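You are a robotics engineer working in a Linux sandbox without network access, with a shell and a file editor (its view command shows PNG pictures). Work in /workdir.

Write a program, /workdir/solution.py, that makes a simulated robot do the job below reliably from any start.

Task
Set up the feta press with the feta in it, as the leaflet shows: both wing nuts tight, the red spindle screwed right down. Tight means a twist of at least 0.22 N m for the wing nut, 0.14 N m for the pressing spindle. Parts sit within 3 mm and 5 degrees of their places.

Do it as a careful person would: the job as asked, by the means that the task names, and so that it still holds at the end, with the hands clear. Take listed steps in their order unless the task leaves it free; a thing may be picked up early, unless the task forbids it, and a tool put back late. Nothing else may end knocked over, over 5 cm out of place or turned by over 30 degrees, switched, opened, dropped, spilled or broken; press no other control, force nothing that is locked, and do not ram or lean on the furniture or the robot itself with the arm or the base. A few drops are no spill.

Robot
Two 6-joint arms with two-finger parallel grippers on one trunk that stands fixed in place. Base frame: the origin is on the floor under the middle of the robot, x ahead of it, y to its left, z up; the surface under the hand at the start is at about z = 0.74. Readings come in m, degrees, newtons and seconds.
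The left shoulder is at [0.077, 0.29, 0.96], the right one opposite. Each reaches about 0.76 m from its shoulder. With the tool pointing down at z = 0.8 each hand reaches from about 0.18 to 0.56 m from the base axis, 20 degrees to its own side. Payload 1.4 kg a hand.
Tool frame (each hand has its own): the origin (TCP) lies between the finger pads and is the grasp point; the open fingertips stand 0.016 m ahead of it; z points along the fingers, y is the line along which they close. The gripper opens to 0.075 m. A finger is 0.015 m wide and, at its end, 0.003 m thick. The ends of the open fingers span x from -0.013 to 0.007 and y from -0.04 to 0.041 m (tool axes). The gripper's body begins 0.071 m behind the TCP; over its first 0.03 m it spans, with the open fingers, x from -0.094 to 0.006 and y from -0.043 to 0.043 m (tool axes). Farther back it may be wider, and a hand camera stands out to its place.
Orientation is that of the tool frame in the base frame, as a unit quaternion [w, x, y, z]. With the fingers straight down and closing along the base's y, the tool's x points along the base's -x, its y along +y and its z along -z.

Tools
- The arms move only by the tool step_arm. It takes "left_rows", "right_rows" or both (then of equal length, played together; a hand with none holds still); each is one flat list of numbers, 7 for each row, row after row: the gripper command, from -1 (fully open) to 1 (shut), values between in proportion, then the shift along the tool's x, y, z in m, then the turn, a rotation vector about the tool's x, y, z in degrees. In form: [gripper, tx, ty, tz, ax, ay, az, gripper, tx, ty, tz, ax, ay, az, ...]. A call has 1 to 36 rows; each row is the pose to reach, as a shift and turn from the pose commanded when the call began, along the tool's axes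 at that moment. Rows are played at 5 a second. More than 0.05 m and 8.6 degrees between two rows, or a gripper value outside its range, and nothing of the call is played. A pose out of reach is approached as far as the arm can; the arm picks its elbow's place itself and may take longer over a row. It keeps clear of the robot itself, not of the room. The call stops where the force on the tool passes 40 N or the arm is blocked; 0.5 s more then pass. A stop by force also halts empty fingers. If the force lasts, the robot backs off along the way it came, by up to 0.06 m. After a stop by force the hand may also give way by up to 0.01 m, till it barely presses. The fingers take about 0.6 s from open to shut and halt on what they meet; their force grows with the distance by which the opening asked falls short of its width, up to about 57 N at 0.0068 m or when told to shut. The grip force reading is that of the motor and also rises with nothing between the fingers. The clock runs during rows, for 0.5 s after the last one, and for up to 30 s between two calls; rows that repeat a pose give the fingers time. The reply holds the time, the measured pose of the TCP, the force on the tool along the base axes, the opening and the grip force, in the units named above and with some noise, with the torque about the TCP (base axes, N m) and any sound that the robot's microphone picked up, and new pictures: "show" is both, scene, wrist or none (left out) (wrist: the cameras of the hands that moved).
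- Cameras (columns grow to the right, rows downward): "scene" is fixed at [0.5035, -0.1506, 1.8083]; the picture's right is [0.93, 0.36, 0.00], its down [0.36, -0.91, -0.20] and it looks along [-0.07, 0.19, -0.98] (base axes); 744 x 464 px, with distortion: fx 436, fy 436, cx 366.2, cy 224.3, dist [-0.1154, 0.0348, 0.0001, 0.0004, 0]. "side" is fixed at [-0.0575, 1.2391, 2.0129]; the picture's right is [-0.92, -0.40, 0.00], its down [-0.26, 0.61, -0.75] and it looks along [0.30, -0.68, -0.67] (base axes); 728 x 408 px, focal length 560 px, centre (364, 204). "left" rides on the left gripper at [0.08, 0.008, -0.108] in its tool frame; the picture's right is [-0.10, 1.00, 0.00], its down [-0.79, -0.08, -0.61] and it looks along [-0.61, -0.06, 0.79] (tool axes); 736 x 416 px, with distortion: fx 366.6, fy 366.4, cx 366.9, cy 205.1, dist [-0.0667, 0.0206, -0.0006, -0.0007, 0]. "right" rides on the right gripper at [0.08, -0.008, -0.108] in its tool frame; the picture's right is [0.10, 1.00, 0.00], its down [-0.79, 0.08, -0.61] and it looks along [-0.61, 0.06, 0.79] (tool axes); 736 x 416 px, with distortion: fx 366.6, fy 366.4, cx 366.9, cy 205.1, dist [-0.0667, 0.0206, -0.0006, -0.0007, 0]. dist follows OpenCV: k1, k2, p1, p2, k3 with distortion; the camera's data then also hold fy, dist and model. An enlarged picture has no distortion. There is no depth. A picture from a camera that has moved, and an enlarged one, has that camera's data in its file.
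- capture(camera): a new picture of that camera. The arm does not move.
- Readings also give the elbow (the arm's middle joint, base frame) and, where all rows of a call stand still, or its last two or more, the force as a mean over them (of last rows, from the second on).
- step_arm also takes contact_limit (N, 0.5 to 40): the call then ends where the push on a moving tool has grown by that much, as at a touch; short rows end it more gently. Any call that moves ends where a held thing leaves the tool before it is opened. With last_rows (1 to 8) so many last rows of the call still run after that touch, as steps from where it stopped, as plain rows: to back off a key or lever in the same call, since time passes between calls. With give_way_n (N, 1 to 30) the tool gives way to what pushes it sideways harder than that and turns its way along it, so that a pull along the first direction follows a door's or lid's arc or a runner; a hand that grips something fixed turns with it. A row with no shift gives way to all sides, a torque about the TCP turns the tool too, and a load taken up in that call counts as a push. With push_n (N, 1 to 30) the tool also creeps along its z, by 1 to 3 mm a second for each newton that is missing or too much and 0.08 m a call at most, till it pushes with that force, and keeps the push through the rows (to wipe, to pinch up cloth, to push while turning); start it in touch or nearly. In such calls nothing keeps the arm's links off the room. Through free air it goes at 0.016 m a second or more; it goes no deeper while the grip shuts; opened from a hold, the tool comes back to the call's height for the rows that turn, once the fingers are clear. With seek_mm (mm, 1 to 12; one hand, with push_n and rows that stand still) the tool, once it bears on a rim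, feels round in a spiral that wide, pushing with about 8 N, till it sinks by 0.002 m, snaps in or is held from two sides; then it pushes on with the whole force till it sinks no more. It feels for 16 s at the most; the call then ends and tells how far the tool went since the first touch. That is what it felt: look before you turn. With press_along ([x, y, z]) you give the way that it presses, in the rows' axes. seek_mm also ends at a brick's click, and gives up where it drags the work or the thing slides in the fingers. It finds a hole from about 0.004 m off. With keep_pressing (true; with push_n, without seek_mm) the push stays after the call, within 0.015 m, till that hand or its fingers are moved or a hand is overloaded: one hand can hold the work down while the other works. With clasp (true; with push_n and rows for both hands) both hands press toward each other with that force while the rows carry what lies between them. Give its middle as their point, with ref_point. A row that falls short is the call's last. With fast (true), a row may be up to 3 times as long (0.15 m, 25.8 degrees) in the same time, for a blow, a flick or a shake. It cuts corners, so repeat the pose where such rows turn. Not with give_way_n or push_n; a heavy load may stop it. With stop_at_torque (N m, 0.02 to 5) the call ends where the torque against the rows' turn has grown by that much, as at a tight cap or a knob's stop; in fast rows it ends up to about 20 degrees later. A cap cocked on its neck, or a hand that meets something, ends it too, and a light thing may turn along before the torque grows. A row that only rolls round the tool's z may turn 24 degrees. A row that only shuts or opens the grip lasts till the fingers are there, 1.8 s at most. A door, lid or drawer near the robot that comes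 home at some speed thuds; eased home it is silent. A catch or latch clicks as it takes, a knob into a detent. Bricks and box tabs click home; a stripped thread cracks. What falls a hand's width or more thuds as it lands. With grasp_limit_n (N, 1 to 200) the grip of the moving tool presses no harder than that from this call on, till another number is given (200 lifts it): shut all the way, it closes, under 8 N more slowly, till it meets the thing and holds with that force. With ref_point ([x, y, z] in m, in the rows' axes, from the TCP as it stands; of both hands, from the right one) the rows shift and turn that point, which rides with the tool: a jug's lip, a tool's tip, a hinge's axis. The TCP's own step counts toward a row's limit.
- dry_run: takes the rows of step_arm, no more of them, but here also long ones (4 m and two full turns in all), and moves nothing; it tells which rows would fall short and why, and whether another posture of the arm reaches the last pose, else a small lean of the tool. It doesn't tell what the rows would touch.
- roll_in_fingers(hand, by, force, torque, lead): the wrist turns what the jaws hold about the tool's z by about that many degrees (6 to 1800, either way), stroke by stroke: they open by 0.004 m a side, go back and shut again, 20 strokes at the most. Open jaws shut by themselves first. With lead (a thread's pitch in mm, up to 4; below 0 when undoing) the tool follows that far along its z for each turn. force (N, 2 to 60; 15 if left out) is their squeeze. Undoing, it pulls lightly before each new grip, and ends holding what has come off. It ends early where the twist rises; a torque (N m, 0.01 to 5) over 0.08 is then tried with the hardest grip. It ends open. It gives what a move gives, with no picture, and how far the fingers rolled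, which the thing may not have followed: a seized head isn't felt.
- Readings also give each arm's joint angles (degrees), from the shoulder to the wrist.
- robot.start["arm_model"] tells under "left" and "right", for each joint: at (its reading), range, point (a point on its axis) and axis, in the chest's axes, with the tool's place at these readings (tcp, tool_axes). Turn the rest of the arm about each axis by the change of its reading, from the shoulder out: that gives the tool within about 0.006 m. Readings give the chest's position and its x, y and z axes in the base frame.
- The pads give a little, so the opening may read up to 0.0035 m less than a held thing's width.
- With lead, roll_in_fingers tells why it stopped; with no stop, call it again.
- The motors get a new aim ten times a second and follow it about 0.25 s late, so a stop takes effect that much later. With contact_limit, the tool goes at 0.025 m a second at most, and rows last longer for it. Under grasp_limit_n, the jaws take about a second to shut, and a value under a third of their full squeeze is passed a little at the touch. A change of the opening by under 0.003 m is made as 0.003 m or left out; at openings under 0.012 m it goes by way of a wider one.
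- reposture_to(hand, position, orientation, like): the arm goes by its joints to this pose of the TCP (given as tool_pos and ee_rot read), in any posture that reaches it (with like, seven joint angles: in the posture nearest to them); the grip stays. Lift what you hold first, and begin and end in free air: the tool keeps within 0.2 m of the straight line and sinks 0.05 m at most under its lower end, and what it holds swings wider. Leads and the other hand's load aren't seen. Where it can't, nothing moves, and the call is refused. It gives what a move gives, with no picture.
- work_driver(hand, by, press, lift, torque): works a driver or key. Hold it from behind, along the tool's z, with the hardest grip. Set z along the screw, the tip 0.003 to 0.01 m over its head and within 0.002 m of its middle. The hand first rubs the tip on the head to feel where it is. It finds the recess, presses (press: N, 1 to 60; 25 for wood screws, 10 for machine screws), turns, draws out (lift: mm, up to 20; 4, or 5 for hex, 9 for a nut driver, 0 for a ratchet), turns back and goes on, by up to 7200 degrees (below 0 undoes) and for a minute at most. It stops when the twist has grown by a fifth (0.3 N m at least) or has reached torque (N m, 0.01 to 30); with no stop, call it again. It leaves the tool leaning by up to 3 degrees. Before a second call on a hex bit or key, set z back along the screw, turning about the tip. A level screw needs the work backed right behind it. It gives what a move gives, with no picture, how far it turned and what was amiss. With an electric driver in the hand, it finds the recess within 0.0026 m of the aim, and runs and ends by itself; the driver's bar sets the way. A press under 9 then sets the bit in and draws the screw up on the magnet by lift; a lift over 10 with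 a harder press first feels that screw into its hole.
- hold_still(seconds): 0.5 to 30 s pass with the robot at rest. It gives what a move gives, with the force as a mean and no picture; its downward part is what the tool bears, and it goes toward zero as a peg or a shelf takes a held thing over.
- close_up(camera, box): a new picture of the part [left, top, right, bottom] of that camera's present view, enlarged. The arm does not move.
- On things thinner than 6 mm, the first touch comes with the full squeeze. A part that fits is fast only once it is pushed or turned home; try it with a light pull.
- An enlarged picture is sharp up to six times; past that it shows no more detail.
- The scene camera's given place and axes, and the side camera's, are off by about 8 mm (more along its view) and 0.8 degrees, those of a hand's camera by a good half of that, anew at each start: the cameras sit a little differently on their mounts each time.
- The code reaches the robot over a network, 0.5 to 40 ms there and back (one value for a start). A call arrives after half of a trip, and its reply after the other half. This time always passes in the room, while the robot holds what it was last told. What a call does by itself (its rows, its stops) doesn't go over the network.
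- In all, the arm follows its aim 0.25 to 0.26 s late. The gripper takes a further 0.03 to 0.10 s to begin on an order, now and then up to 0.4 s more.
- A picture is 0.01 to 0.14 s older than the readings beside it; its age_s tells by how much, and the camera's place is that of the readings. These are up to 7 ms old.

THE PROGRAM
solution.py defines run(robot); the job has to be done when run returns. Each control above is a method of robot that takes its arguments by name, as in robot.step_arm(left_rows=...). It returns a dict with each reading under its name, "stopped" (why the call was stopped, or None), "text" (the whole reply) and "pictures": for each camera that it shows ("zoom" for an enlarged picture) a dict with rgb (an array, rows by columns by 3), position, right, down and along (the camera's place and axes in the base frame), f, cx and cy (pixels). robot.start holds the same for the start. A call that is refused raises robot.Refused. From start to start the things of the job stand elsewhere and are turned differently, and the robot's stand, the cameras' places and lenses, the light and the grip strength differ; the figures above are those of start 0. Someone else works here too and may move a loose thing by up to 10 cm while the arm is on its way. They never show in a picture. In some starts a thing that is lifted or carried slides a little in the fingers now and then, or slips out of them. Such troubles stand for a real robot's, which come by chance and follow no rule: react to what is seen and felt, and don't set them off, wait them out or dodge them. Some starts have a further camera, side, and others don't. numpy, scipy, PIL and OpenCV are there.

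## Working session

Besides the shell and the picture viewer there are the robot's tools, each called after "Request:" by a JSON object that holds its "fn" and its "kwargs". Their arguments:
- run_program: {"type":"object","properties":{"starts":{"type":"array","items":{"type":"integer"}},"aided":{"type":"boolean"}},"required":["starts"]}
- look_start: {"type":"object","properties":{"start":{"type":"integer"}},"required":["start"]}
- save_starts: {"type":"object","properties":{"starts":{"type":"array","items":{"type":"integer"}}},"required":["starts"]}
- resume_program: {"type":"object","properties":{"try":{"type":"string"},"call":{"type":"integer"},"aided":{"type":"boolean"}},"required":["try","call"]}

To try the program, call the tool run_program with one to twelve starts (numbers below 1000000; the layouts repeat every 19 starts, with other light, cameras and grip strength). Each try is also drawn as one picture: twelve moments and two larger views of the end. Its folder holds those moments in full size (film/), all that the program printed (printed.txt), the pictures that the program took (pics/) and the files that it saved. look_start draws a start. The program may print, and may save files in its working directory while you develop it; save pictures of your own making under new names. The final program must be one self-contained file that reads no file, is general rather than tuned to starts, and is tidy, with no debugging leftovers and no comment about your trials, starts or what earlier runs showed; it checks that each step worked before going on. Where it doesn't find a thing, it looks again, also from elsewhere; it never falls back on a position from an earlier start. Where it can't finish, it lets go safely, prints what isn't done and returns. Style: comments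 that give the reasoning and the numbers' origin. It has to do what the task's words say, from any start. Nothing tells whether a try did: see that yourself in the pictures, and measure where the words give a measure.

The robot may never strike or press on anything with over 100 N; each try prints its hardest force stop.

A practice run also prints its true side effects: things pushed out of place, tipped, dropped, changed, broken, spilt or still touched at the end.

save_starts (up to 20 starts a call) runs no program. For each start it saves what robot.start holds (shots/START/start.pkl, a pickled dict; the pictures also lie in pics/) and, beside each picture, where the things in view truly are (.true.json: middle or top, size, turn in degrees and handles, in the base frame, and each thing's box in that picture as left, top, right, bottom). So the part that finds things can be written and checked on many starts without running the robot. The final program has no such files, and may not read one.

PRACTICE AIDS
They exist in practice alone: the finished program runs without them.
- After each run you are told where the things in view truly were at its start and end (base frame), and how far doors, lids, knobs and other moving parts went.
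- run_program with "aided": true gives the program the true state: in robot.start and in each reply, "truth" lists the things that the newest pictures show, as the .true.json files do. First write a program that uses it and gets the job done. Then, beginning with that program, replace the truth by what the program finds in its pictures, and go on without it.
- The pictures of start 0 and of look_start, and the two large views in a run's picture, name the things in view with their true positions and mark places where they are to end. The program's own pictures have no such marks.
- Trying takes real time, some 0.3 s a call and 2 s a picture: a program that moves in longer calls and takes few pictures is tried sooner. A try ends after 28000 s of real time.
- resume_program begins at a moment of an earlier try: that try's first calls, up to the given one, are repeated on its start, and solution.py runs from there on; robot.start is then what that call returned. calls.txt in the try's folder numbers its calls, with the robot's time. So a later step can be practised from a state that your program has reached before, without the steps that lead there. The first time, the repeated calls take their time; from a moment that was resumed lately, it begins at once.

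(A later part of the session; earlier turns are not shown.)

```bash
cd /workdir; cat dev/src/p70*.py dev/src/p80*.py
```

```text
# --------------------------------------------------------------------------------------
# Moving and looking
# --------------------------------------------------------------------------------------
class Trouble(Exception):
    """A step didn't work out as planned; it is worth another try."""


class Lost(Trouble):
    """A thing isn't where it was believed to be."""

    def __init__(self, thing, why="isn't where it was"):
        super().__init__(f"the {thing.kind} {why}")
        self.thing = thing


STRIDE, SWING = 0.04, 7.5 * DEG  # the most for one row: a little under what step_arm allows
PARKED = {hand: joints(hand, pose((0.1, 0.55 * s, 1.0), rot(Z, 80 * s) @ DOWN)) for hand, s in zip(HANDS, (1, -1))}
LANDMARKS = ("base", "green board", "tray", "drain", "mould", "feta", "plate", "tube", "bar", "spindle")
# By how much a thing on the table may have moved: hardly, or noticeably.
STILL, NUDGED, PUSHED = spread(0, 0), spread((0.7, 0.7, 0.05), (0.03, 0.03, 0.5)), spread((10, 10, 0.5), (0.5, 0.5, 12))


def rows_apart(A, B):
    d = gap(A, B)
    return max(np.linalg.norm(d[:3]) / STRIDE, np.linalg.norm(d[3:]) / SWING)


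class Rig:
    def __init__(self, robot):
        self.robot, self.world = robot, World(robot.start)
        self.arms = list(self.world.arms.values())

    def call(self, control, **arguments):
        reply = getattr(self.robot, control)(**arguments)
        for arm in self.arms:
            if arm.hand + "_tool_pos" in reply:
                arm.note(reply)
        return reply

    def play(self, arm, readings, **options):
        """Leads the tool through poses, given as they should read; tells whether it was stopped. The rows
        count from the reading, not from the last command: what the arm trails by then cancels, and a stop
        leaves nothing to track."""
        while True:
            rows, last = [], arm.read
            while readings and len(rows) < 36 * 7:
                n = max(int(np.ceil(rows_apart(last, readings[0]) - 0.05)), 1)
                last = nudge(last, gap(last, readings[0]) / n)
                readings = readings[n == 1:]
                step = inv(arm.read) @ last
                turn = rotvec(step[:3, :3]) / DEG
                rows += [arm.grip, *step[:3, 3], *turn]
                if np.linalg.norm(turn) > 170:  # a rotation vector wraps at 180 degrees
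                    break
            arm.asked = last
            stopped = self.call("step_arm", **{arm.hand + "_rows": [float(v) for v in rows]}, **options)["stopped"]
            if arm.held and arm.width < max(0.3 * arm.pinch, arm.pinch - 7 * MM):
                raise Lost(arm.held, "has slipped")
            if stopped or not readings:
                return stopped

    def move(self, arm, T, **options):
        """In a straight line to the true pose T."""
        return self.play(arm, [forward(arm.hand, arm.aim(T))[0]] * 2, **options)

    def steer(self, arm, T, within=MM):
        """The same in free air. Friction leaves the tool off at random, by some 0.7 mm sideways and 1 mm in
        height, so it is tried again while it is off by more than within, or twice that in height."""
        for _ in range(4):
            if self.move(arm, T):
                raise Trouble("the arm was stopped on its way")
            if np.linalg.norm(gap(arm.T, T) * [1, 1, 0.5, 0.04, 0.04, 0.04]) < within:
                break

    def jaws(self, arm, width, **options):
        arm.grip = float(np.clip(1 - 2 * width / OPEN, -1, 1))
        self.play(arm, [arm.read], **options)

    def route(self, arm, goal):
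        """Tool readings on the way to the joint readings goal: up, across by the joints, and down again, no
        higher than it takes to keep 15 mm clear. An empty hand also keeps above the rods' height, in case
        something has been moved; a load is carried low, in case it slips."""
        def climb(q, level):
            T = forward(arm.hand, q)[0]
            ups = np.linspace(0, max(level - T[2, 3], 0), 6)[1:]
            return [q] + [joints(arm.hand, shifted(T, up * Z)).clip(np.minimum(LOWEST, q), np.maximum(HIGHEST, q)) for up in ups]

        load = apply(arm.held.local, arm.held.shape.cloud) if arm.held else np.zeros((1, 3))
        far = np.linalg.norm(forward(arm.hand, goal)[0][:3, 3] - arm.read[:3, 3]) > 0.08
        relief, bent, best = Relief(self.world), arm.bent(goal), None
        for level, draw_in in itertools.product(np.arange(0.91 if far and not arm.held else 0.79, 1.12, 0.03), (0, 25)):
            rise, fall = climb(arm.q, level), climb(goal, level)[::-1]
            halfway = ((rise[-1] + fall[0]) / 2 + draw_in * np.array([0, -1, 0.5, 0, 0, 0])).clip(LOWEST, HIGHEST)
            corners = rise + [halfway] + fall
            path = [q for a, b in zip(corners, corners[1:]) for q in np.linspace(a, b, int(np.abs(b - a).max() / 2.5) + 2)[1:]]
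            chains = [forward(arm.hand, q + bent) for q in path]
            tools = np.array([shifted(chain[0], arm.errors[12:15]) for chain in chains])
            wrists = np.array([chain[1][3:5] for chain in chains]) - 45 * MM * Z
            lack = np.max([relief.gripper_lack(tools, arm.width, level=2), relief.lack(wrists, 2),
                           relief.lack(load @ tools[:, :3, :3].transpose(0, 2, 1) + tools[:, None, :3, 3], 2)], 0)
            lengths = np.linalg.norm(np.diff(tools[:, :3, 3], axis=0), axis=1)
            sideways = np.linalg.norm(np.diff(tools[:, :2], axis=0) * [0.1, 0.1, 0.1, 1], axis=(1, 2))
            risk = float(np.maximum(lack[1:] + 6 * MM, 0) @ sideways)
            cost = lengths.sum() + 1e4 * risk
            if best is None or cost < best[0]:
                best = cost, path, (rise[-1], fall[0])
            if not risk:
                break
        _, path, corners = best
        readings, last = [], arm.read
        poses = [forward(arm.hand, q)[0] for q in path]
        for q, T, following in zip(path, poses, poses[1:] + [None]):
            at_corner = any(np.allclose(q, corner) for corner in corners) and rows_apart(last, T) > 0.05
            if following is None or at_corner or rows_apart(last, following) > 1:
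                readings += [T] * (1 + at_corner)  # the arm trails, and would cut the corner
                last = T
        return readings + [last]

    def fly(self, arm, goal):
        if self.play(arm, self.route(arm, goal.clip(LOWEST, HIGHEST))):
            raise Trouble("the arm was stopped on its way")

    def park(self, arm):
        if np.abs(arm.q - PARKED[arm.hand]).max() > 10:
            self.fly(arm, PARKED[arm.hand])

    def travel(self, arm, goal):
        """One arm works at a time."""
        self.park(self.arms[arm is self.arms[0]])
        self.fly(arm, goal)

    def measure(self, thing, picture, camera, *slacks, mover=None):
        """Fits the thing in the picture. True: seen and taken in. False: not there. None: out of sight.
        slacks: by how much it, or the mover that it rides on, may have moved, likeliest first; a later one
        has to fit clearly better."""
        world, mover, best = self.world, mover or thing, None
        blockers, lever = world.blockers(thing, camera), about(thing.T[:3, 3] - mover.T[:3, 3])
        for k, slack in enumerate(slacks or [STILL]):
            cov = 2 * (world.doubt(thing, camera) + lever @ slack @ lever.T)  # wide, since the filter tends to be too sure
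            fit = Fit(picture, camera.T, thing.shape, thing.T, cov, blockers)
            if not fit.in_view:
                return None
            if convincing(thing.kind, fit, 0.08 * (k > 0)) and (best is None or fit.score - 0.05 * k > best[0]):
                best = fit.score - 0.05 * k, fit, slack
        if best is None:
            return False
        world.loosen(mover, best[2])
        world.accept(thing, camera, best[1])
        return True

    def snap(self, arm):
        return Picture(self.call("capture", camera=arm.hand)["pictures"][arm.hand])

    def enlarged(self, picture, camera, points, most=4):
        """A close-up of the part of the picture that shows these points."""
        u = picture.project(apply(inv(camera.T), points))
        low, high = u.min(0) - 25, u.max(0) + 25
        size = picture.size * np.clip(((high - low) / picture.size).max(), 1 / most, 1)
        corner = np.clip((low + high - size) / 2, 0, picture.size - size)
        box = [int(v) for v in np.r_[corner, corner + size]]
        return Picture(self.call("close_up", camera=camera.kind, box=box)["pictures"]["zoom"])

    def share(self, thing, picture, camera):
        """How much of a thing's edges the picture should show."""
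        return Sight(picture, camera.T, thing.shape, thing.T, self.world.blockers(thing, camera)).share

    def get_bearings(self, arm, picture, skip=None):
        """Measures whatever large things the picture shows and the filter isn't sure of, largest first."""
        for thing in sorted(self.world.all(*LANDMARKS), key=lambda t: LANDMARKS.index(t.kind)):
            unsure = np.trace(self.world.doubt(thing, arm.camera)[:3, :3]) > (1.5 * MM) ** 2
            if unsure and thing not in (skip, arm.held) and np.linalg.norm(thing.T[:3, 3] - arm.T[:3, 3]) < 0.4:
                if self.share(thing, picture, arm.camera) > 0.45:
                    self.measure(thing, picture, arm.camera)

    def check_press(self, picture, camera, skip=None):
        """Measures the base and what is on it, best seen first. Whatever is seen first tells whether it has moved."""
        base = self.world.base
        members = [t for t in self.world.things if base in (t, t.parent) and t is not skip and t.kind not in ("nut", "feta")]
        worth = {t: self.share(t, picture, camera) * np.sqrt(t.shape.radius) * (0.5 if t.kind == "tray" else 1) for t in members}
        members = sorted(members, key=lambda t: -worth[t])
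        for k, thing in enumerate(members[:2]):
            if self.measure(thing, picture, camera, NUDGED, PUSHED, mover=base):
                for other in members[k + 1:]:
                    if worth[other] > 0.05:
                        self.measure(other, picture, camera)
                return
        raise Lost(base)

    def viewpoint(self, arm, point, distance, roll=0):
        """Joint readings from which the hand's camera sees the point beyond its fingertips, from as nearly
        above as may be, with the wrist about at the given roll."""
        mount = arm.camera.local
        seen = apply(mount, distance * unit(np.array([0, -0.2, 1])))
        turns = [rot(Z, yaw) @ DOWN @ rot(Y, lean) for yaw in range(0, 360, 15) for lean in range(-45, 46, 15)]
        tools = np.array([pose(point - R @ seen, R) for R in turns])
        q, slant = arm.aims(tools), np.arccos(unit((tools @ mount)[:, :3, 3] - point)[:, 2]) / DEG
        cost = np.abs(q[:, 4]) / 60 + np.abs(q[:, 5] - roll) / 30 + (slant / 50) ** 2 + np.maximum(8 - leeway(q), 0)
        cost += 500 * np.maximum(Relief(self.world).gripper_lack(tools, arm.width, level=2) + 30 * MM, 0)
        return q[cost.argmin()]


# --------------------------------------------------------------------------------------
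# Surveying the table
# --------------------------------------------------------------------------------------
LYING, ASTRIDE = spread((15, 15, 0.15), (0.08, 0.08, 5)), spread((10, 10, 1.5), (3, 3, 5))  # as first found


class Surveyor(Rig):
    def calibrate(self, arm):
        """The fingers tell how the camera is mounted; the base, seen from two sides, how the arm errs."""
        world, base = self.world, self.world.base
        fingers = Thing(world, "jaws", np.eye(4), spread(0.15, 0.2), arm)
        for roll in (-35, 35):
            self.travel(arm, self.viewpoint(arm, apply(base.T, 30 * MM * Z), 0.32, roll))
            picture = self.snap(arm)
            fingers.shape = jaws_shape(arm.width)
            fit = Fit(picture, arm.camera.T, fingers.shape, fingers.T, world.doubt(fingers, arm.camera), [(RAIL, arm.T, MM)])
            if fit.support > 0.4:
                world.accept(fingers, arm.camera, fit)
            if not self.measure(base, picture, arm.camera):
                raise Lost(base)
            self.get_bearings(arm, picture)

    def overview(self):
        """The table as the scene camera sees it with both arms aside: whole, and three times enlarged."""
        for arm in self.arms:
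            self.park(arm)
        whole = Picture(self.call("capture", camera="scene")["pictures"]["scene"])
        x0, x1, y0, y1 = WORKPLACE
        grid = np.array(list(itertools.product(np.linspace(x0, x1, 12), np.linspace(y0, y1, 24), [TABLE + 0.02])))
        u = whole.project(apply(inv(self.world.scene.T), grid))
        size = whole.size // 3
        low, high = np.clip([u.min(0), u.max(0) - size], 0, whole.size - size)
        shots = []
        for corner in itertools.product(*[np.linspace(a, b, int((b - a) / (0.92 * s)) + 2).astype(int) for a, b, s in zip(low, high, size)]):
            if ((u > corner) & (u < corner + size)).all(1).any():
                shots.append(self.call("close_up", camera="scene", box=[int(v) for v in (*corner, *(corner + size))])["pictures"]["zoom"])
        return whole, mosaic(shots)

    def discover(self, thing, picture, camera, area=None, rests=None):
        """Puts a thing that isn't in the world there, at the most convincing fit of its kind in the picture."""
        world, kind = self.world, thing.kind
        for fit in scan(world, picture, camera, kind, area or (max(WORKPLACE[0], world.edge - 0.02), *WORKPLACE[1:]), rests):
            if convincing(kind, fit):
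                T, astride = world.settle(thing.shape, level(fit.T, kind), kind)
                world.reset(thing, T, ASTRIDE if astride else LYING)
                world.things.append(thing)
                if self.measure(thing, picture, camera, STILL, spread(2, 6)):
                    return True
                world.things.remove(thing)
        return False

    def search(self, thing, near):
        """Looks for a thing with the hands' cameras: near the point first, then all over the workplace."""
        places = np.array(list(itertools.product((0.3, 0.5), np.arange(-0.35, 0.6, 0.225), [TABLE]))) + max(self.world.edge - 0.2, 0) * X
        for point in [np.r_[near[:2], TABLE], *sorted(places, key=lambda p: np.linalg.norm(p - near))]:
            arm = self.world.arms["left" if point[1] > 0 else "right"]
            if not arm.held:
                self.travel(arm, self.viewpoint(arm, point, 0.36))
                picture = self.snap(arm)
                self.get_bearings(arm, picture)
                if self.discover(thing, picture, arm.camera, (point[0] - 0.16, point[0] + 0.16, point[1] - 0.16, point[1] + 0.16)):
                    return True
        return False

    def fixture(self, kind, T):
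        """Notes a peg, cradle or holder, which the part on it hides as yet."""
        return self.world.add(kind, T, spread(0.5, 0.5))

    def survey(self):
        """Finds everything. Returns the parts that the scene camera doesn't show."""
        world = self.world
        whole, picture = self.overview()
        world.things, missing = [], []

        def find(kind, area=None, where=picture):
            thing = Thing(world, kind, np.eye(4), LYING)
            return thing if self.discover(thing, where, world.scene, area) else missing.append(thing)

        world.base = find("base")
        if world.base is None:
            raise Trouble("the base isn't to be seen")
        x, y = world.base.T[:2, 3]
        world.edge = find_edge(whole, world.scene.T, x - 0.12) or x - 0.2
        find("leaflet", (x + 0.15, x + 0.45, y - 0.3, y + 0.3), whole)
        find("green board", (x - 0.15, x + 0.12, y - 0.5, y + 0.5))
        # The white board hardly stands out from the table, but the tubes on its pegs tell where it is:
        # these are 100 mm apart and 95 mm from its middle, on the side away from the base.
        board = Thing(world, "white board", np.eye(4), LYING)
        fits = [fit for fit in scan(world, picture, world.scene, "tube", WORKPLACE, height=TABLE + BOARD) if convincing("tube", fit)]
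        for a, b in itertools.combinations([fit.T[:3, 3] for fit in fits], 2):
            if abs(np.linalg.norm(a - b) - 0.1) < 8 * MM:
                out = unit(np.cross(a - b, Z)) * np.sign(np.cross(a - b, Z) @ (a - world.base.T[:3, 3]))
                board.local = pose(np.r_[((a + b) / 2 - 0.095 * out)[:2], TABLE], np.c_[out, np.cross(Z, out), Z])
                world.reset(board, board.local, spread((3, 3, 0.15), (0.08, 0.08, 1.5)))
                world.things.append(board)
                self.measure(board, picture, world.scene)
                break
        else:
            find("white board", (x - 0.15, x + 0.12, y - 0.5, y + 0.5))
        for kind in ("bar", "drain", "mould", "plate", "tube", "tube", "spindle", "tray", "feta", "nut", "nut"):
            find(kind)
        for spindle in world.all("spindle"):
            x, y = apply(spindle.T, 20 * MM * Z)[:2]
            find("holder", (x - 0.07, x + 0.07, y - 0.07, y + 0.07))
        return [thing for thing in missing if thing.kind in PINCHES]


# --------------------------------------------------------------------------------------
# Taking and putting
# --------------------------------------------------------------------------------------
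class Lost(Trouble):
    """A thing isn't where it was believed to be."""


NUDGED, PUSHED = spread((0.7, 0.7, 0.3), (0.3, 0.3, 0.7)), spread((10, 10, 1), (1, 1, 12))


def in_fingers(arm, thing, mm, degrees):
    """A covariance of nudges of a thing, given about the TCP and along the tool's axes."""
    A = about(thing.T[:3, 3] - arm.T[:3, 3]) @ turned(arm.T[:3, :3])
    return A @ spread(mm, degrees) @ A.T


class Hands(Rig):
    def look_at(self, arm, thing, *slacks, picture=None):
        """Measures the thing with the arm's camera, enlarged if it is small in the picture."""
        picture = picture or self.snap(arm)
        self.get_bearings(arm, picture, [thing])
        seen = self.measure(thing, picture, arm.camera, *slacks)
        points = apply(thing.T, thing.shape.points)
        if seen is not None and (np.ptp(picture.project(apply(inv(arm.camera.T), points)), axis=0) < 0.45 * picture.size).all():
            seen = self.measure(thing, self.enlarged(picture, arm.camera, points), arm.camera, *([] if seen else slacks))
        return seen

    def approach(self, arm, thing, grasp, width):
        """Brings the open fingers round the thing, looking again as they get near."""
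        def tool(back):
            return moved(thing.T @ grasp, back=back)

        def room(by):
            return way_in(Relief(self.world, [thing]), tool(0)[None], opened(width, by))[0]

        far = moved(tool(BACK_OFF), up=35 * MM)
        arm.grip = -1.0
        self.travel(arm, arm.aim(far).clip(LOWEST, HIGHEST))
        before = thing.T
        if not self.look_at(arm, thing, NUDGED, PUSHED):
            raise Lost(f"the {thing.kind} isn't there")
        if room(NARROW) > 3 * MM or leeway(arm.aim(tool(0))) < -2:
            raise Trouble(f"the {thing.kind} lies otherwise than planned")
        arm.grip = 1 - 2 * float(opened(width, NARROW if room(WIDE) > 0 else WIDE)) / OPEN
        self.steer(arm, tool(25 * MM), 1.5 * MM)
        if not self.look_at(arm, thing, NUDGED, PUSHED):
            raise Lost(f"the {thing.kind} isn't there")
        self.steer(arm, tool(20 * MM), MM)
        if self.move(arm, tool(0), contact_limit=5)["stopped"] and np.linalg.norm(gap(arm.T, tool(0))[:3]) > 2.5 * MM:
            self.move(arm, tool(BACK_OFF))
            raise Trouble(f"the fingers met something on their way to the {thing.kind}")
        self.steer(arm, tool(0), MM)

    def grip(self, arm, thing, width):
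        self.jaws(arm, 0, grasp_limit_n=SQUEEZE.get(thing.kind, 30))
        if not max(width - 5 * MM, 0.4 * MM) < arm.width < width + 3 * MM:
            self.let_go(arm, width)
            raise Trouble(f"the fingers missed the {thing.kind}")

    def take(self, arm, thing, grasp, width):
        world = self.world
        self.approach(arm, thing, grasp, width)
        self.grip(arm, thing, width)
        # The pads have centred the thing and set it square between them.
        off = gap(np.eye(4), inv(arm.T) @ thing.T @ grasp) * [1, 0, 1, 0, 1, 0]
        world.reset(thing, arm.T @ nudge(np.eye(4), off) @ inv(grasp), in_fingers(arm, thing, (0.8, 0.5, 0.8), (1, 1.5, 1)), arm)
        arm.held = thing
        self.move(arm, moved(arm.T, up=LIFT))
        self.check_hold(arm)

    def check_hold(self, arm, picture=None):
        thing = arm.held
        if not self.look_at(arm, thing, in_fingers(arm, thing, 0.3, 0.4), in_fingers(arm, thing, (4, 1, 4), (3, 12, 3)), picture=picture):
            raise Lost(f"the {thing.kind} isn't in the fingers")

    def let_go(self, arm, width):
        """Opens the jaws no wider than needed, and backs off."""
        self.jaws(arm, float(opened(width, NARROW)))
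        arm.held = None
        self.move(arm, moved(arm.T, back=BACK_OFF))

    def put(self, arm, seat, width):
        world, thing = self.world, arm.held

        def tool(up):
            return moved(seat.T @ inv(thing.local), up=up)

        def look():
            picture = self.snap(arm)
            guide = seat.on
            guides = [] if guide is None else [guide] if guide.parent is None else [guide.parent, guide]
            for guide in guides:
                self.measure(guide, picture, arm.camera, *([NUDGED, PUSHED] if guide.parent is None else []))
            self.check_hold(arm, picture)

        self.travel(arm, arm.aim(tool(seat.entry + 35 * MM)).clip(LOWEST, HIGHEST))
        look()
        self.steer(arm, tool(seat.entry + HOVER), MM)
        for attempt in range(4):
            look()
            fall = max(way_in(Relief(world), tool(0)[None], opened(width, NARROW))[0], 0)
            self.steer(arm, tool(seat.entry + 3 * MM), (0.5 if seat.entry else 2) * MM)
            self.move(arm, tool(fall or -1.5 * MM), contact_limit=4)
            if thing.T[2, 3] - seat.T[2, 3] < fall + 2.5 * MM:
                break
            self.move(arm, moved(arm.T, up=tool(seat.entry + 6 * MM)[2, 3] - arm.T[2, 3]))
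        else:
            raise Trouble(f"the {thing.kind} doesn't go down into its place")
        rests_at = pose(np.r_[thing.T[:2, 3], seat.T[2, 3]], seat.T[:3, :3])
        on = None if seat.on is None else world.all("base")[0]
        world.attach(thing, on, spread(0, 0))
        self.let_go(arm, width)
        if on is None:
            world.loosen(thing, spread((1.5, 1.5, 1), (1, 1, 3)))
        else:
            world.reset(thing, seat.T, spread((0.8, 0.8, 0.5), (0.4, 0.4, 0.7)), on)
        if self.look_at(arm, thing, spread(0, 0), spread(3, 4)) is False:
            raise Lost(f"the {thing.kind} isn't where it was put")

    def bring(self, thing, seats):
        for _ in range(6):
            leg = next_leg(self.world, thing, seats)
            if leg is None:
                raise Trouble(f"no way to bring the {thing.kind} to its place")
            arm, grasp, width, seat = leg
            self.take(arm, thing, grasp, width)
            self.put(arm, seat, width)
            if seat in seats:
                return
```

```bash
cd /workdir; cat dev/dv.py dev/off.py dev/ed.py dev/mk.sh dev/lg dev/tru.py; cat dev/x4.py dev/x5.py dev/x1.py
```

```text
"""Development wrapper: logging, truth, checkpoints."""
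import sys,os,time,pickle,glob,traceback,functools
import lib
from lib import *
np.set_printoptions(suppress=True,linewidth=220,precision=1)
KIND={'press base':'base','drip tray':'tray','drain plate':'drain','cheese mould':'mould','feta block':'feta','pressing plate':'plate','spacer tube':'tube','cross bar':'bar','wing nut':'nut','pressing spindle':'spindle','green prep board':'green board','white prep board':'white board'}
S=dict(n=0,t=0,f=None,pic=0,depth=0)
def log(*a):
    if S['f'] is None: S['f']=open('log.txt','w',buffering=1)
    print('%4d %6.1f'%(S['n'],S['t'])+' '*S['depth'],*a,file=S['f'])
def mm(d): return np.r_[d[:3]/MM,d[3:]/DEG]
def overlay(w,pic,cam,name,things=None,scale=1):
    im=pic.rgb[:,:,::-1].copy()
    for t in things or w.things:
        if t.shape is None or (things is None and t.kind in('cradle','peg')): continue
        s=Sight(pic,cam.T,t.shape,t.T,w.blockers(t,cam))
        if len(s.edge):
            for u in s.pixels: cv2.circle(im,(int(u[0]*16),int(u[1]*16)),12,(255,0,255),-1,cv2.LINE_AA,4)
    os.makedirs('ov',exist_ok=True); cv2.imwrite('ov/'+name+'.jpg',cv2.resize(im,None,fx=scale,fy=scale,interpolation=cv2.INTER_AREA))
def patch(cls,name):
    def deco(f):
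        old=getattr(cls,name)
        @functools.wraps(old)
        def new(*a,**k): return f(old,*a,**k)
        setattr(cls,name,new)
    return deco
@patch(Rig,'call')
def _(old,s,control,**a):
    S['n']+=1; before={x.hand:x.read for x in s.arms}
    try: r=old(s,control,**a)
    except Exception as e:
        log('REFUSED',control,e); raise
    S['t']=r.get('time_s',S['t']); S['last']=r
    if 'truth' in r and r['truth']: S['truth']=r['truth']
    if control not in('capture','close_up'):
        with open('moves.pkl','ab') as f: pickle.dump((S['n'],control,a,before,{k:v for k,v in r.items() if k not in('pictures','truth')}),f)
        hs=[h for h in HANDS if h+'_rows' in a] or [a.get('hand','left')]
        for h in hs:
            arm=s.world.arms[h]; o={k:v for k,v in a.items() if not k.endswith('rows')}
            log(control[:4],h[0],len(a.get(h+'_rows',[]))//7,o or '','p',arm.T[:3,3]/MM,'q',arm.q.round().astype(int),'w%.1f g%.0f'%(arm.width/MM,arm.squeeze),'F',r.get(h+'_mean force',r[h+'_wrist_force']),'M',r[h+'_torque'],('STOP '+str(r['stopped']).replace('the force on the tool changed by as much as was asked','touch')[:110]) if r['stopped'] else '')
        extra=[l for l in r['text'].split('\n') if not l.startswith(('time_s','left_','right_','chest','truth','left joints allow','right joints allow','stopped in row')) and l.strip()]
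        if extra: log('   text:',' | '.join(extra)[:500])
    return r
FITS=[]
@patch(Fit,'__init__')
def _(old,s,*a,**k):
    old(s,*a,**k); FITS.append(s); del FITS[:-5]
@patch(Rig,'measure')
def _(old,s,thing,picture,camera,*slacks):
    FITS.clear(); w=s.world; T0=inv(camera.T)@thing.T; L0=thing.T; r=old(s,thing,picture,camera,*slacks)
    if r is not None:
        d=gap(L0,thing.T if False else camera.T@T0); d=gap(camera.T@T0,thing.T); c=np.sqrt(np.diag(w.doubt(thing,camera)))
        log('  see',thing.kind,camera.kind,'f%d'%picture.f[0],r,' '.join('[%.2f %.2f n%d]'%(f.support,f.tint,len(f.sight.edge)) for f in FITS),'d',mm(d),'sd',mm(c))
        if S.get('ov',1) and (slacks or r is False) and camera.kind!='scene': overlay(w,picture,camera,'%04d_%s'%(S['n'],thing.kind.replace(' ','')),[thing])
    elif slacks: log('  see',thing.kind,'out of sight')
    return r
@patch(Rig,'steer')
def _(old,s,arm,T,within):
    old(s,arm,T,within); log('  steer miss',mm(gap(T,arm.T)))
@patch(Rig,'route')
def _(old,s,arm,goal,relief):
    t=time.process_time(); r=old(s,arm,goal,relief); log('  route rows',len(r[0]),'risk %.1f'%(r[1]*1e6),'cpu %.1f'%(time.process_time()-t)); return r
def trace(cls,*names):
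    for name in names:
        def f(old,s,*a,name=name,**k):
            log('>>',name,*[getattr(x,'kind',None) or getattr(x,'hand','') for x in a]); S['depth']+=1
            try: return old(s,*a,**k)
            except Trouble as e:
                log('!!',name,e); raise
            finally: S['depth']-=1
        patch(cls,name)(f)
trace(Hands,'take','put','let_go','check_hold'); trace(Rig,'calibrate','survey')
@patch(lib,'next_leg')
def _(old,world,thing,seats):
    t=time.process_time(); r=old(world,thing,seats)
    if r: log('leg',thing.kind,r[0].hand,'grasp',r[1][:3,3]/MM,'z',r[1][:3,2].round(2).tolist(),'y',r[1][:3,1].round(2).tolist(),'direct' if r[3] in seats else 'via %s'%(r[3].T[:3,3]/MM),'cpu %.1f'%(time.process_time()-t))
    return r
def compare(w,truth):
    out=[]
    for t in w.things:
        c=apply(t.T,t.shape.middle); e=[c-o['centre'] for o in truth if KIND.get(o['name'])==t.kind]
        if e: out.append('%s %s'%(t.kind,(min(e,key=np.linalg.norm)/MM).round().astype(int)))
    return ' '.join(out)
def save(rig,name):
    r=rig.robot; rig.robot=None; pickle.dump((rig,S['n']),open('ck_%s.pkl'%name,'wb')); rig.robot=r; log('CHECKPOINT',name,'after call',S['n'])
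def resume(robot):
    """the checkpoint whose time and readings match robot.start"""
    if robot.start['time_s']==0: return None,None
    k=os.getcwd().split('start')[-1]; best=None
    for f in sorted(glob.glob('/workdir/runs/*_start%s/ck_*.pkl'%k),reverse=True):
        try: rig,n=pickle.load(open(f,'rb'))
        except Exception: continue
        e=max(np.linalg.norm(a.read[:3,3]-robot.start[a.hand+'_tool_pos']) for a in rig.arms)+abs(getattr(rig,'_t',0)-robot.start['time_s'])*1e-4
        if best is None or e<best[0]-1e-7: best=e,rig,n,f
    e,rig,n,f=best
    for a in rig.arms:
        if len(a.errors)==21:
            w=rig.world; k=len(w.P); w.P=np.pad(w.P,(0,1)); w.P[k,k]=(0.05*DEG)**2; a.index=np.r_[a.index,k]; a.errors=np.r_[a.errors,0]; a.lag=0.0
            a.lens=Picture(pickle.load(open('/workdir/shots/%s/start.pkl'%os.getcwd().split('start')[-1],'rb'))['pictures'][a.hand])
    for t in rig.world.things: t.shape=SHAPES[t.kind]
    rig.robot=robot; S['n']=n; log('resumed',f,e); return rig,f.split('ck_')[-1][:-4]
_save=save
def save(rig,name): rig._t=S['t']; _save(rig,name)
"""offline helpers"""
from lib import *
import lib,pickle,json,glob,sys
from PIL import Image
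np.set_printoptions(suppress=True,linewidth=220,precision=2)
def mm(d): return np.r_[d[:3]/MM,d[3:]/DEG]
def pics(run): return sorted(glob.glob(f'/workdir/runs/{run}/pics/*.png'))
def pic(f):
    d=json.load(open(f[:-4]+'.json')); d['rgb']=np.array(Image.open(f).convert('RGB')); return Picture(d)
def ck(run,name):
    rig=pickle.load(open(f'/workdir/runs/{run}/ck_{name}.pkl','rb'))[0]
    for t in rig.world.things: t.shape=SHAPES[t.kind]
    return rig
def draw(p,sights,box=None,k=3):
    im=cv2.resize(p.rgb[:,:,::-1],None,fx=k,fy=k,interpolation=cv2.INTER_CUBIC)
    for s in sights:
        for u in s.pixels: cv2.circle(im,(int((u[0]+.5)*k*16-8),int((u[1]+.5)*k*16-8)),20,(255,0,255),-1,cv2.LINE_AA,4)
    return im if box is None else im[box[1]*k:box[3]*k,box[0]*k:box[2]*k]
def sub(f,a,b,c=1):
    import glob
    f=glob.glob('/workdir/dev/src/'+f+'*')[0]
    s=open(f).read(); assert a in s,(f,a); open(f,'w').write(s.replace(a,b,c))
def swap(f,a,b,new):
    """replaces from the start of a up to the start of b (None: the end)"""
    import glob
    f=glob.glob('/workdir/dev/src/'+f+'*')[0]
    s=open(f).read(); i=s.index(a); j=len(s) if b is None else s.index(b,i+1); open(f,'w').write(s[:i]+new+s[j:])
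#!/bin/bash
# concatenates the pieces into dev/lib.py
cd /workdir/dev && cat src/p*.py > lib.tmp && mv lib.tmp lib.py
#!/bin/bash
# lg run from to  : compact view of a log by call number
grep -v "joints allow a turn about the tool's z of: \[[-0-9., ]*\]$" /workdir/runs/$1/log.txt | awk -v a=${2:-0} -v b=${3:-99999} '($1+0>=a && $1+0<=b) || $1 !~ /^[0-9]+$/' | sed -e 's/  */ /g' -e 's/\[ /[/g' -e 's/ \]/]/g' -e 's/ sd \[.*//' | cut -c1-${4:-210}
import json,glob
def truth(k):
    out=[]
    for f in sorted(glob.glob(f'/workdir/shots/{k%19}/pics/*.true.json')):
        for o in json.load(open(f))['things']:
            if not any(o['name']==p['name'] and o['centre']==p['centre'] for p in out): out.append(o)
    return out
from off import *
import time
def coax(arm,seat,g): return np.where((g[:,2,2]<-0.96)&(np.abs(g[:,1,1])>0.99),0,np.inf)
for run in ('018_start8','018_start0','018_start12','018_start18'):
  R=ck(run,'looked'); w=R.world; base=w.all('base')[0]
  base.local[0,3]=w.edge+0.11
  for t in w.all('feta','plate','bar','tray','drain','mould','tube'): w.things.remove(t)
  for nut in w.all('nut'):
    seats=[Seat(base,pose((s*ROD_X,0,ROD_TOP),rot(Z,a)),0,0,coax) for s in (1,-1) for a in range(0,180,30)]
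    for k in range(4):
        t=time.time(); r=next_leg(w,nut,seats)
        if r is None: print('none'); break
        a,g,wd,s=r; lean=lambda T: angle_between((T@g)[:3,2],-Z).round()
        print(run,k,a.hand,'w',wd*1e3,'take lean',lean(nut.T),'put lean',lean(s.T),'tip',angle_between(s.T[:3,2],Z).round(),s.T[:3,3],'%.1f s'%(time.time()-t))
        if s in seats: break
        nut.local=s.ends
from off import *
R=ck('018_start8','looked'); w=R.world; base=w.all('base')[0]
g,wd,c=grasps_of('nut')
for nut in w.all('nut'):
  print(nut.T[:3,3],nut.T[:3,2]); rel=Relief(w,[nut])
  for a in R.arms:
    tc=take_costs(a,rel,nut.T@g,wd,c.copy()); k=np.isfinite(tc); st=strain(a,nut.T@g,LIFT)
    print(a.hand,[(int(angle_between((nut.T@g[i])[:3,2],-Z)),float(round(tc[i],1))) for i in np.flatnonzero(k)],np.isfinite(st).sum())
print([(t.kind,(t.T[:3,3]/MM).round().tolist()) for t in w.things])
from lib import *
import pickle
np.set_printoptions(suppress=True,linewidth=220,precision=2)
o=pickle.load(open('../runs/013_start2/out.pkl','rb'))
for g in (o[:26],o[26:]):
    # tool pose in base frame from vision
    Tv=[inv(x['seen'])@inv(x['mount']) for x in g]
    def true(x):
        e=x['err'];q=x['q']; b=(e[:6]+e[6:12]*weight_torques(*forward('left',q)))/DEG
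        return forward('left',q+b)[0]
    Tr=[true(x) for x in g]
    B=[r@inv(v) for r,v in zip(Tr,Tv)]  # base pose in read world
    # error expressed at the TCP
    d=np.array([gap(r,B[0]@v) for r,v in zip(Tr,Tv)]); d=np.c_[d[:,:3]/MM,d[:,3:]/DEG]; d-=d.mean(0)
    db=np.array([gap(B[0],b) for b in B]); db=np.c_[db[:,:3]/MM,db[:,3:]/DEG]; db-=db.mean(0)
    dq=np.diff(np.array([x['q'] for x in g]),axis=0,prepend=[g[0]['q']])
    for a,b,q,x in zip(d,db,dq,g): print(a,b[:3],q.round(1),'%.2f'%x['sup'])
    print('sd',d.std(0),db.std(0))
```

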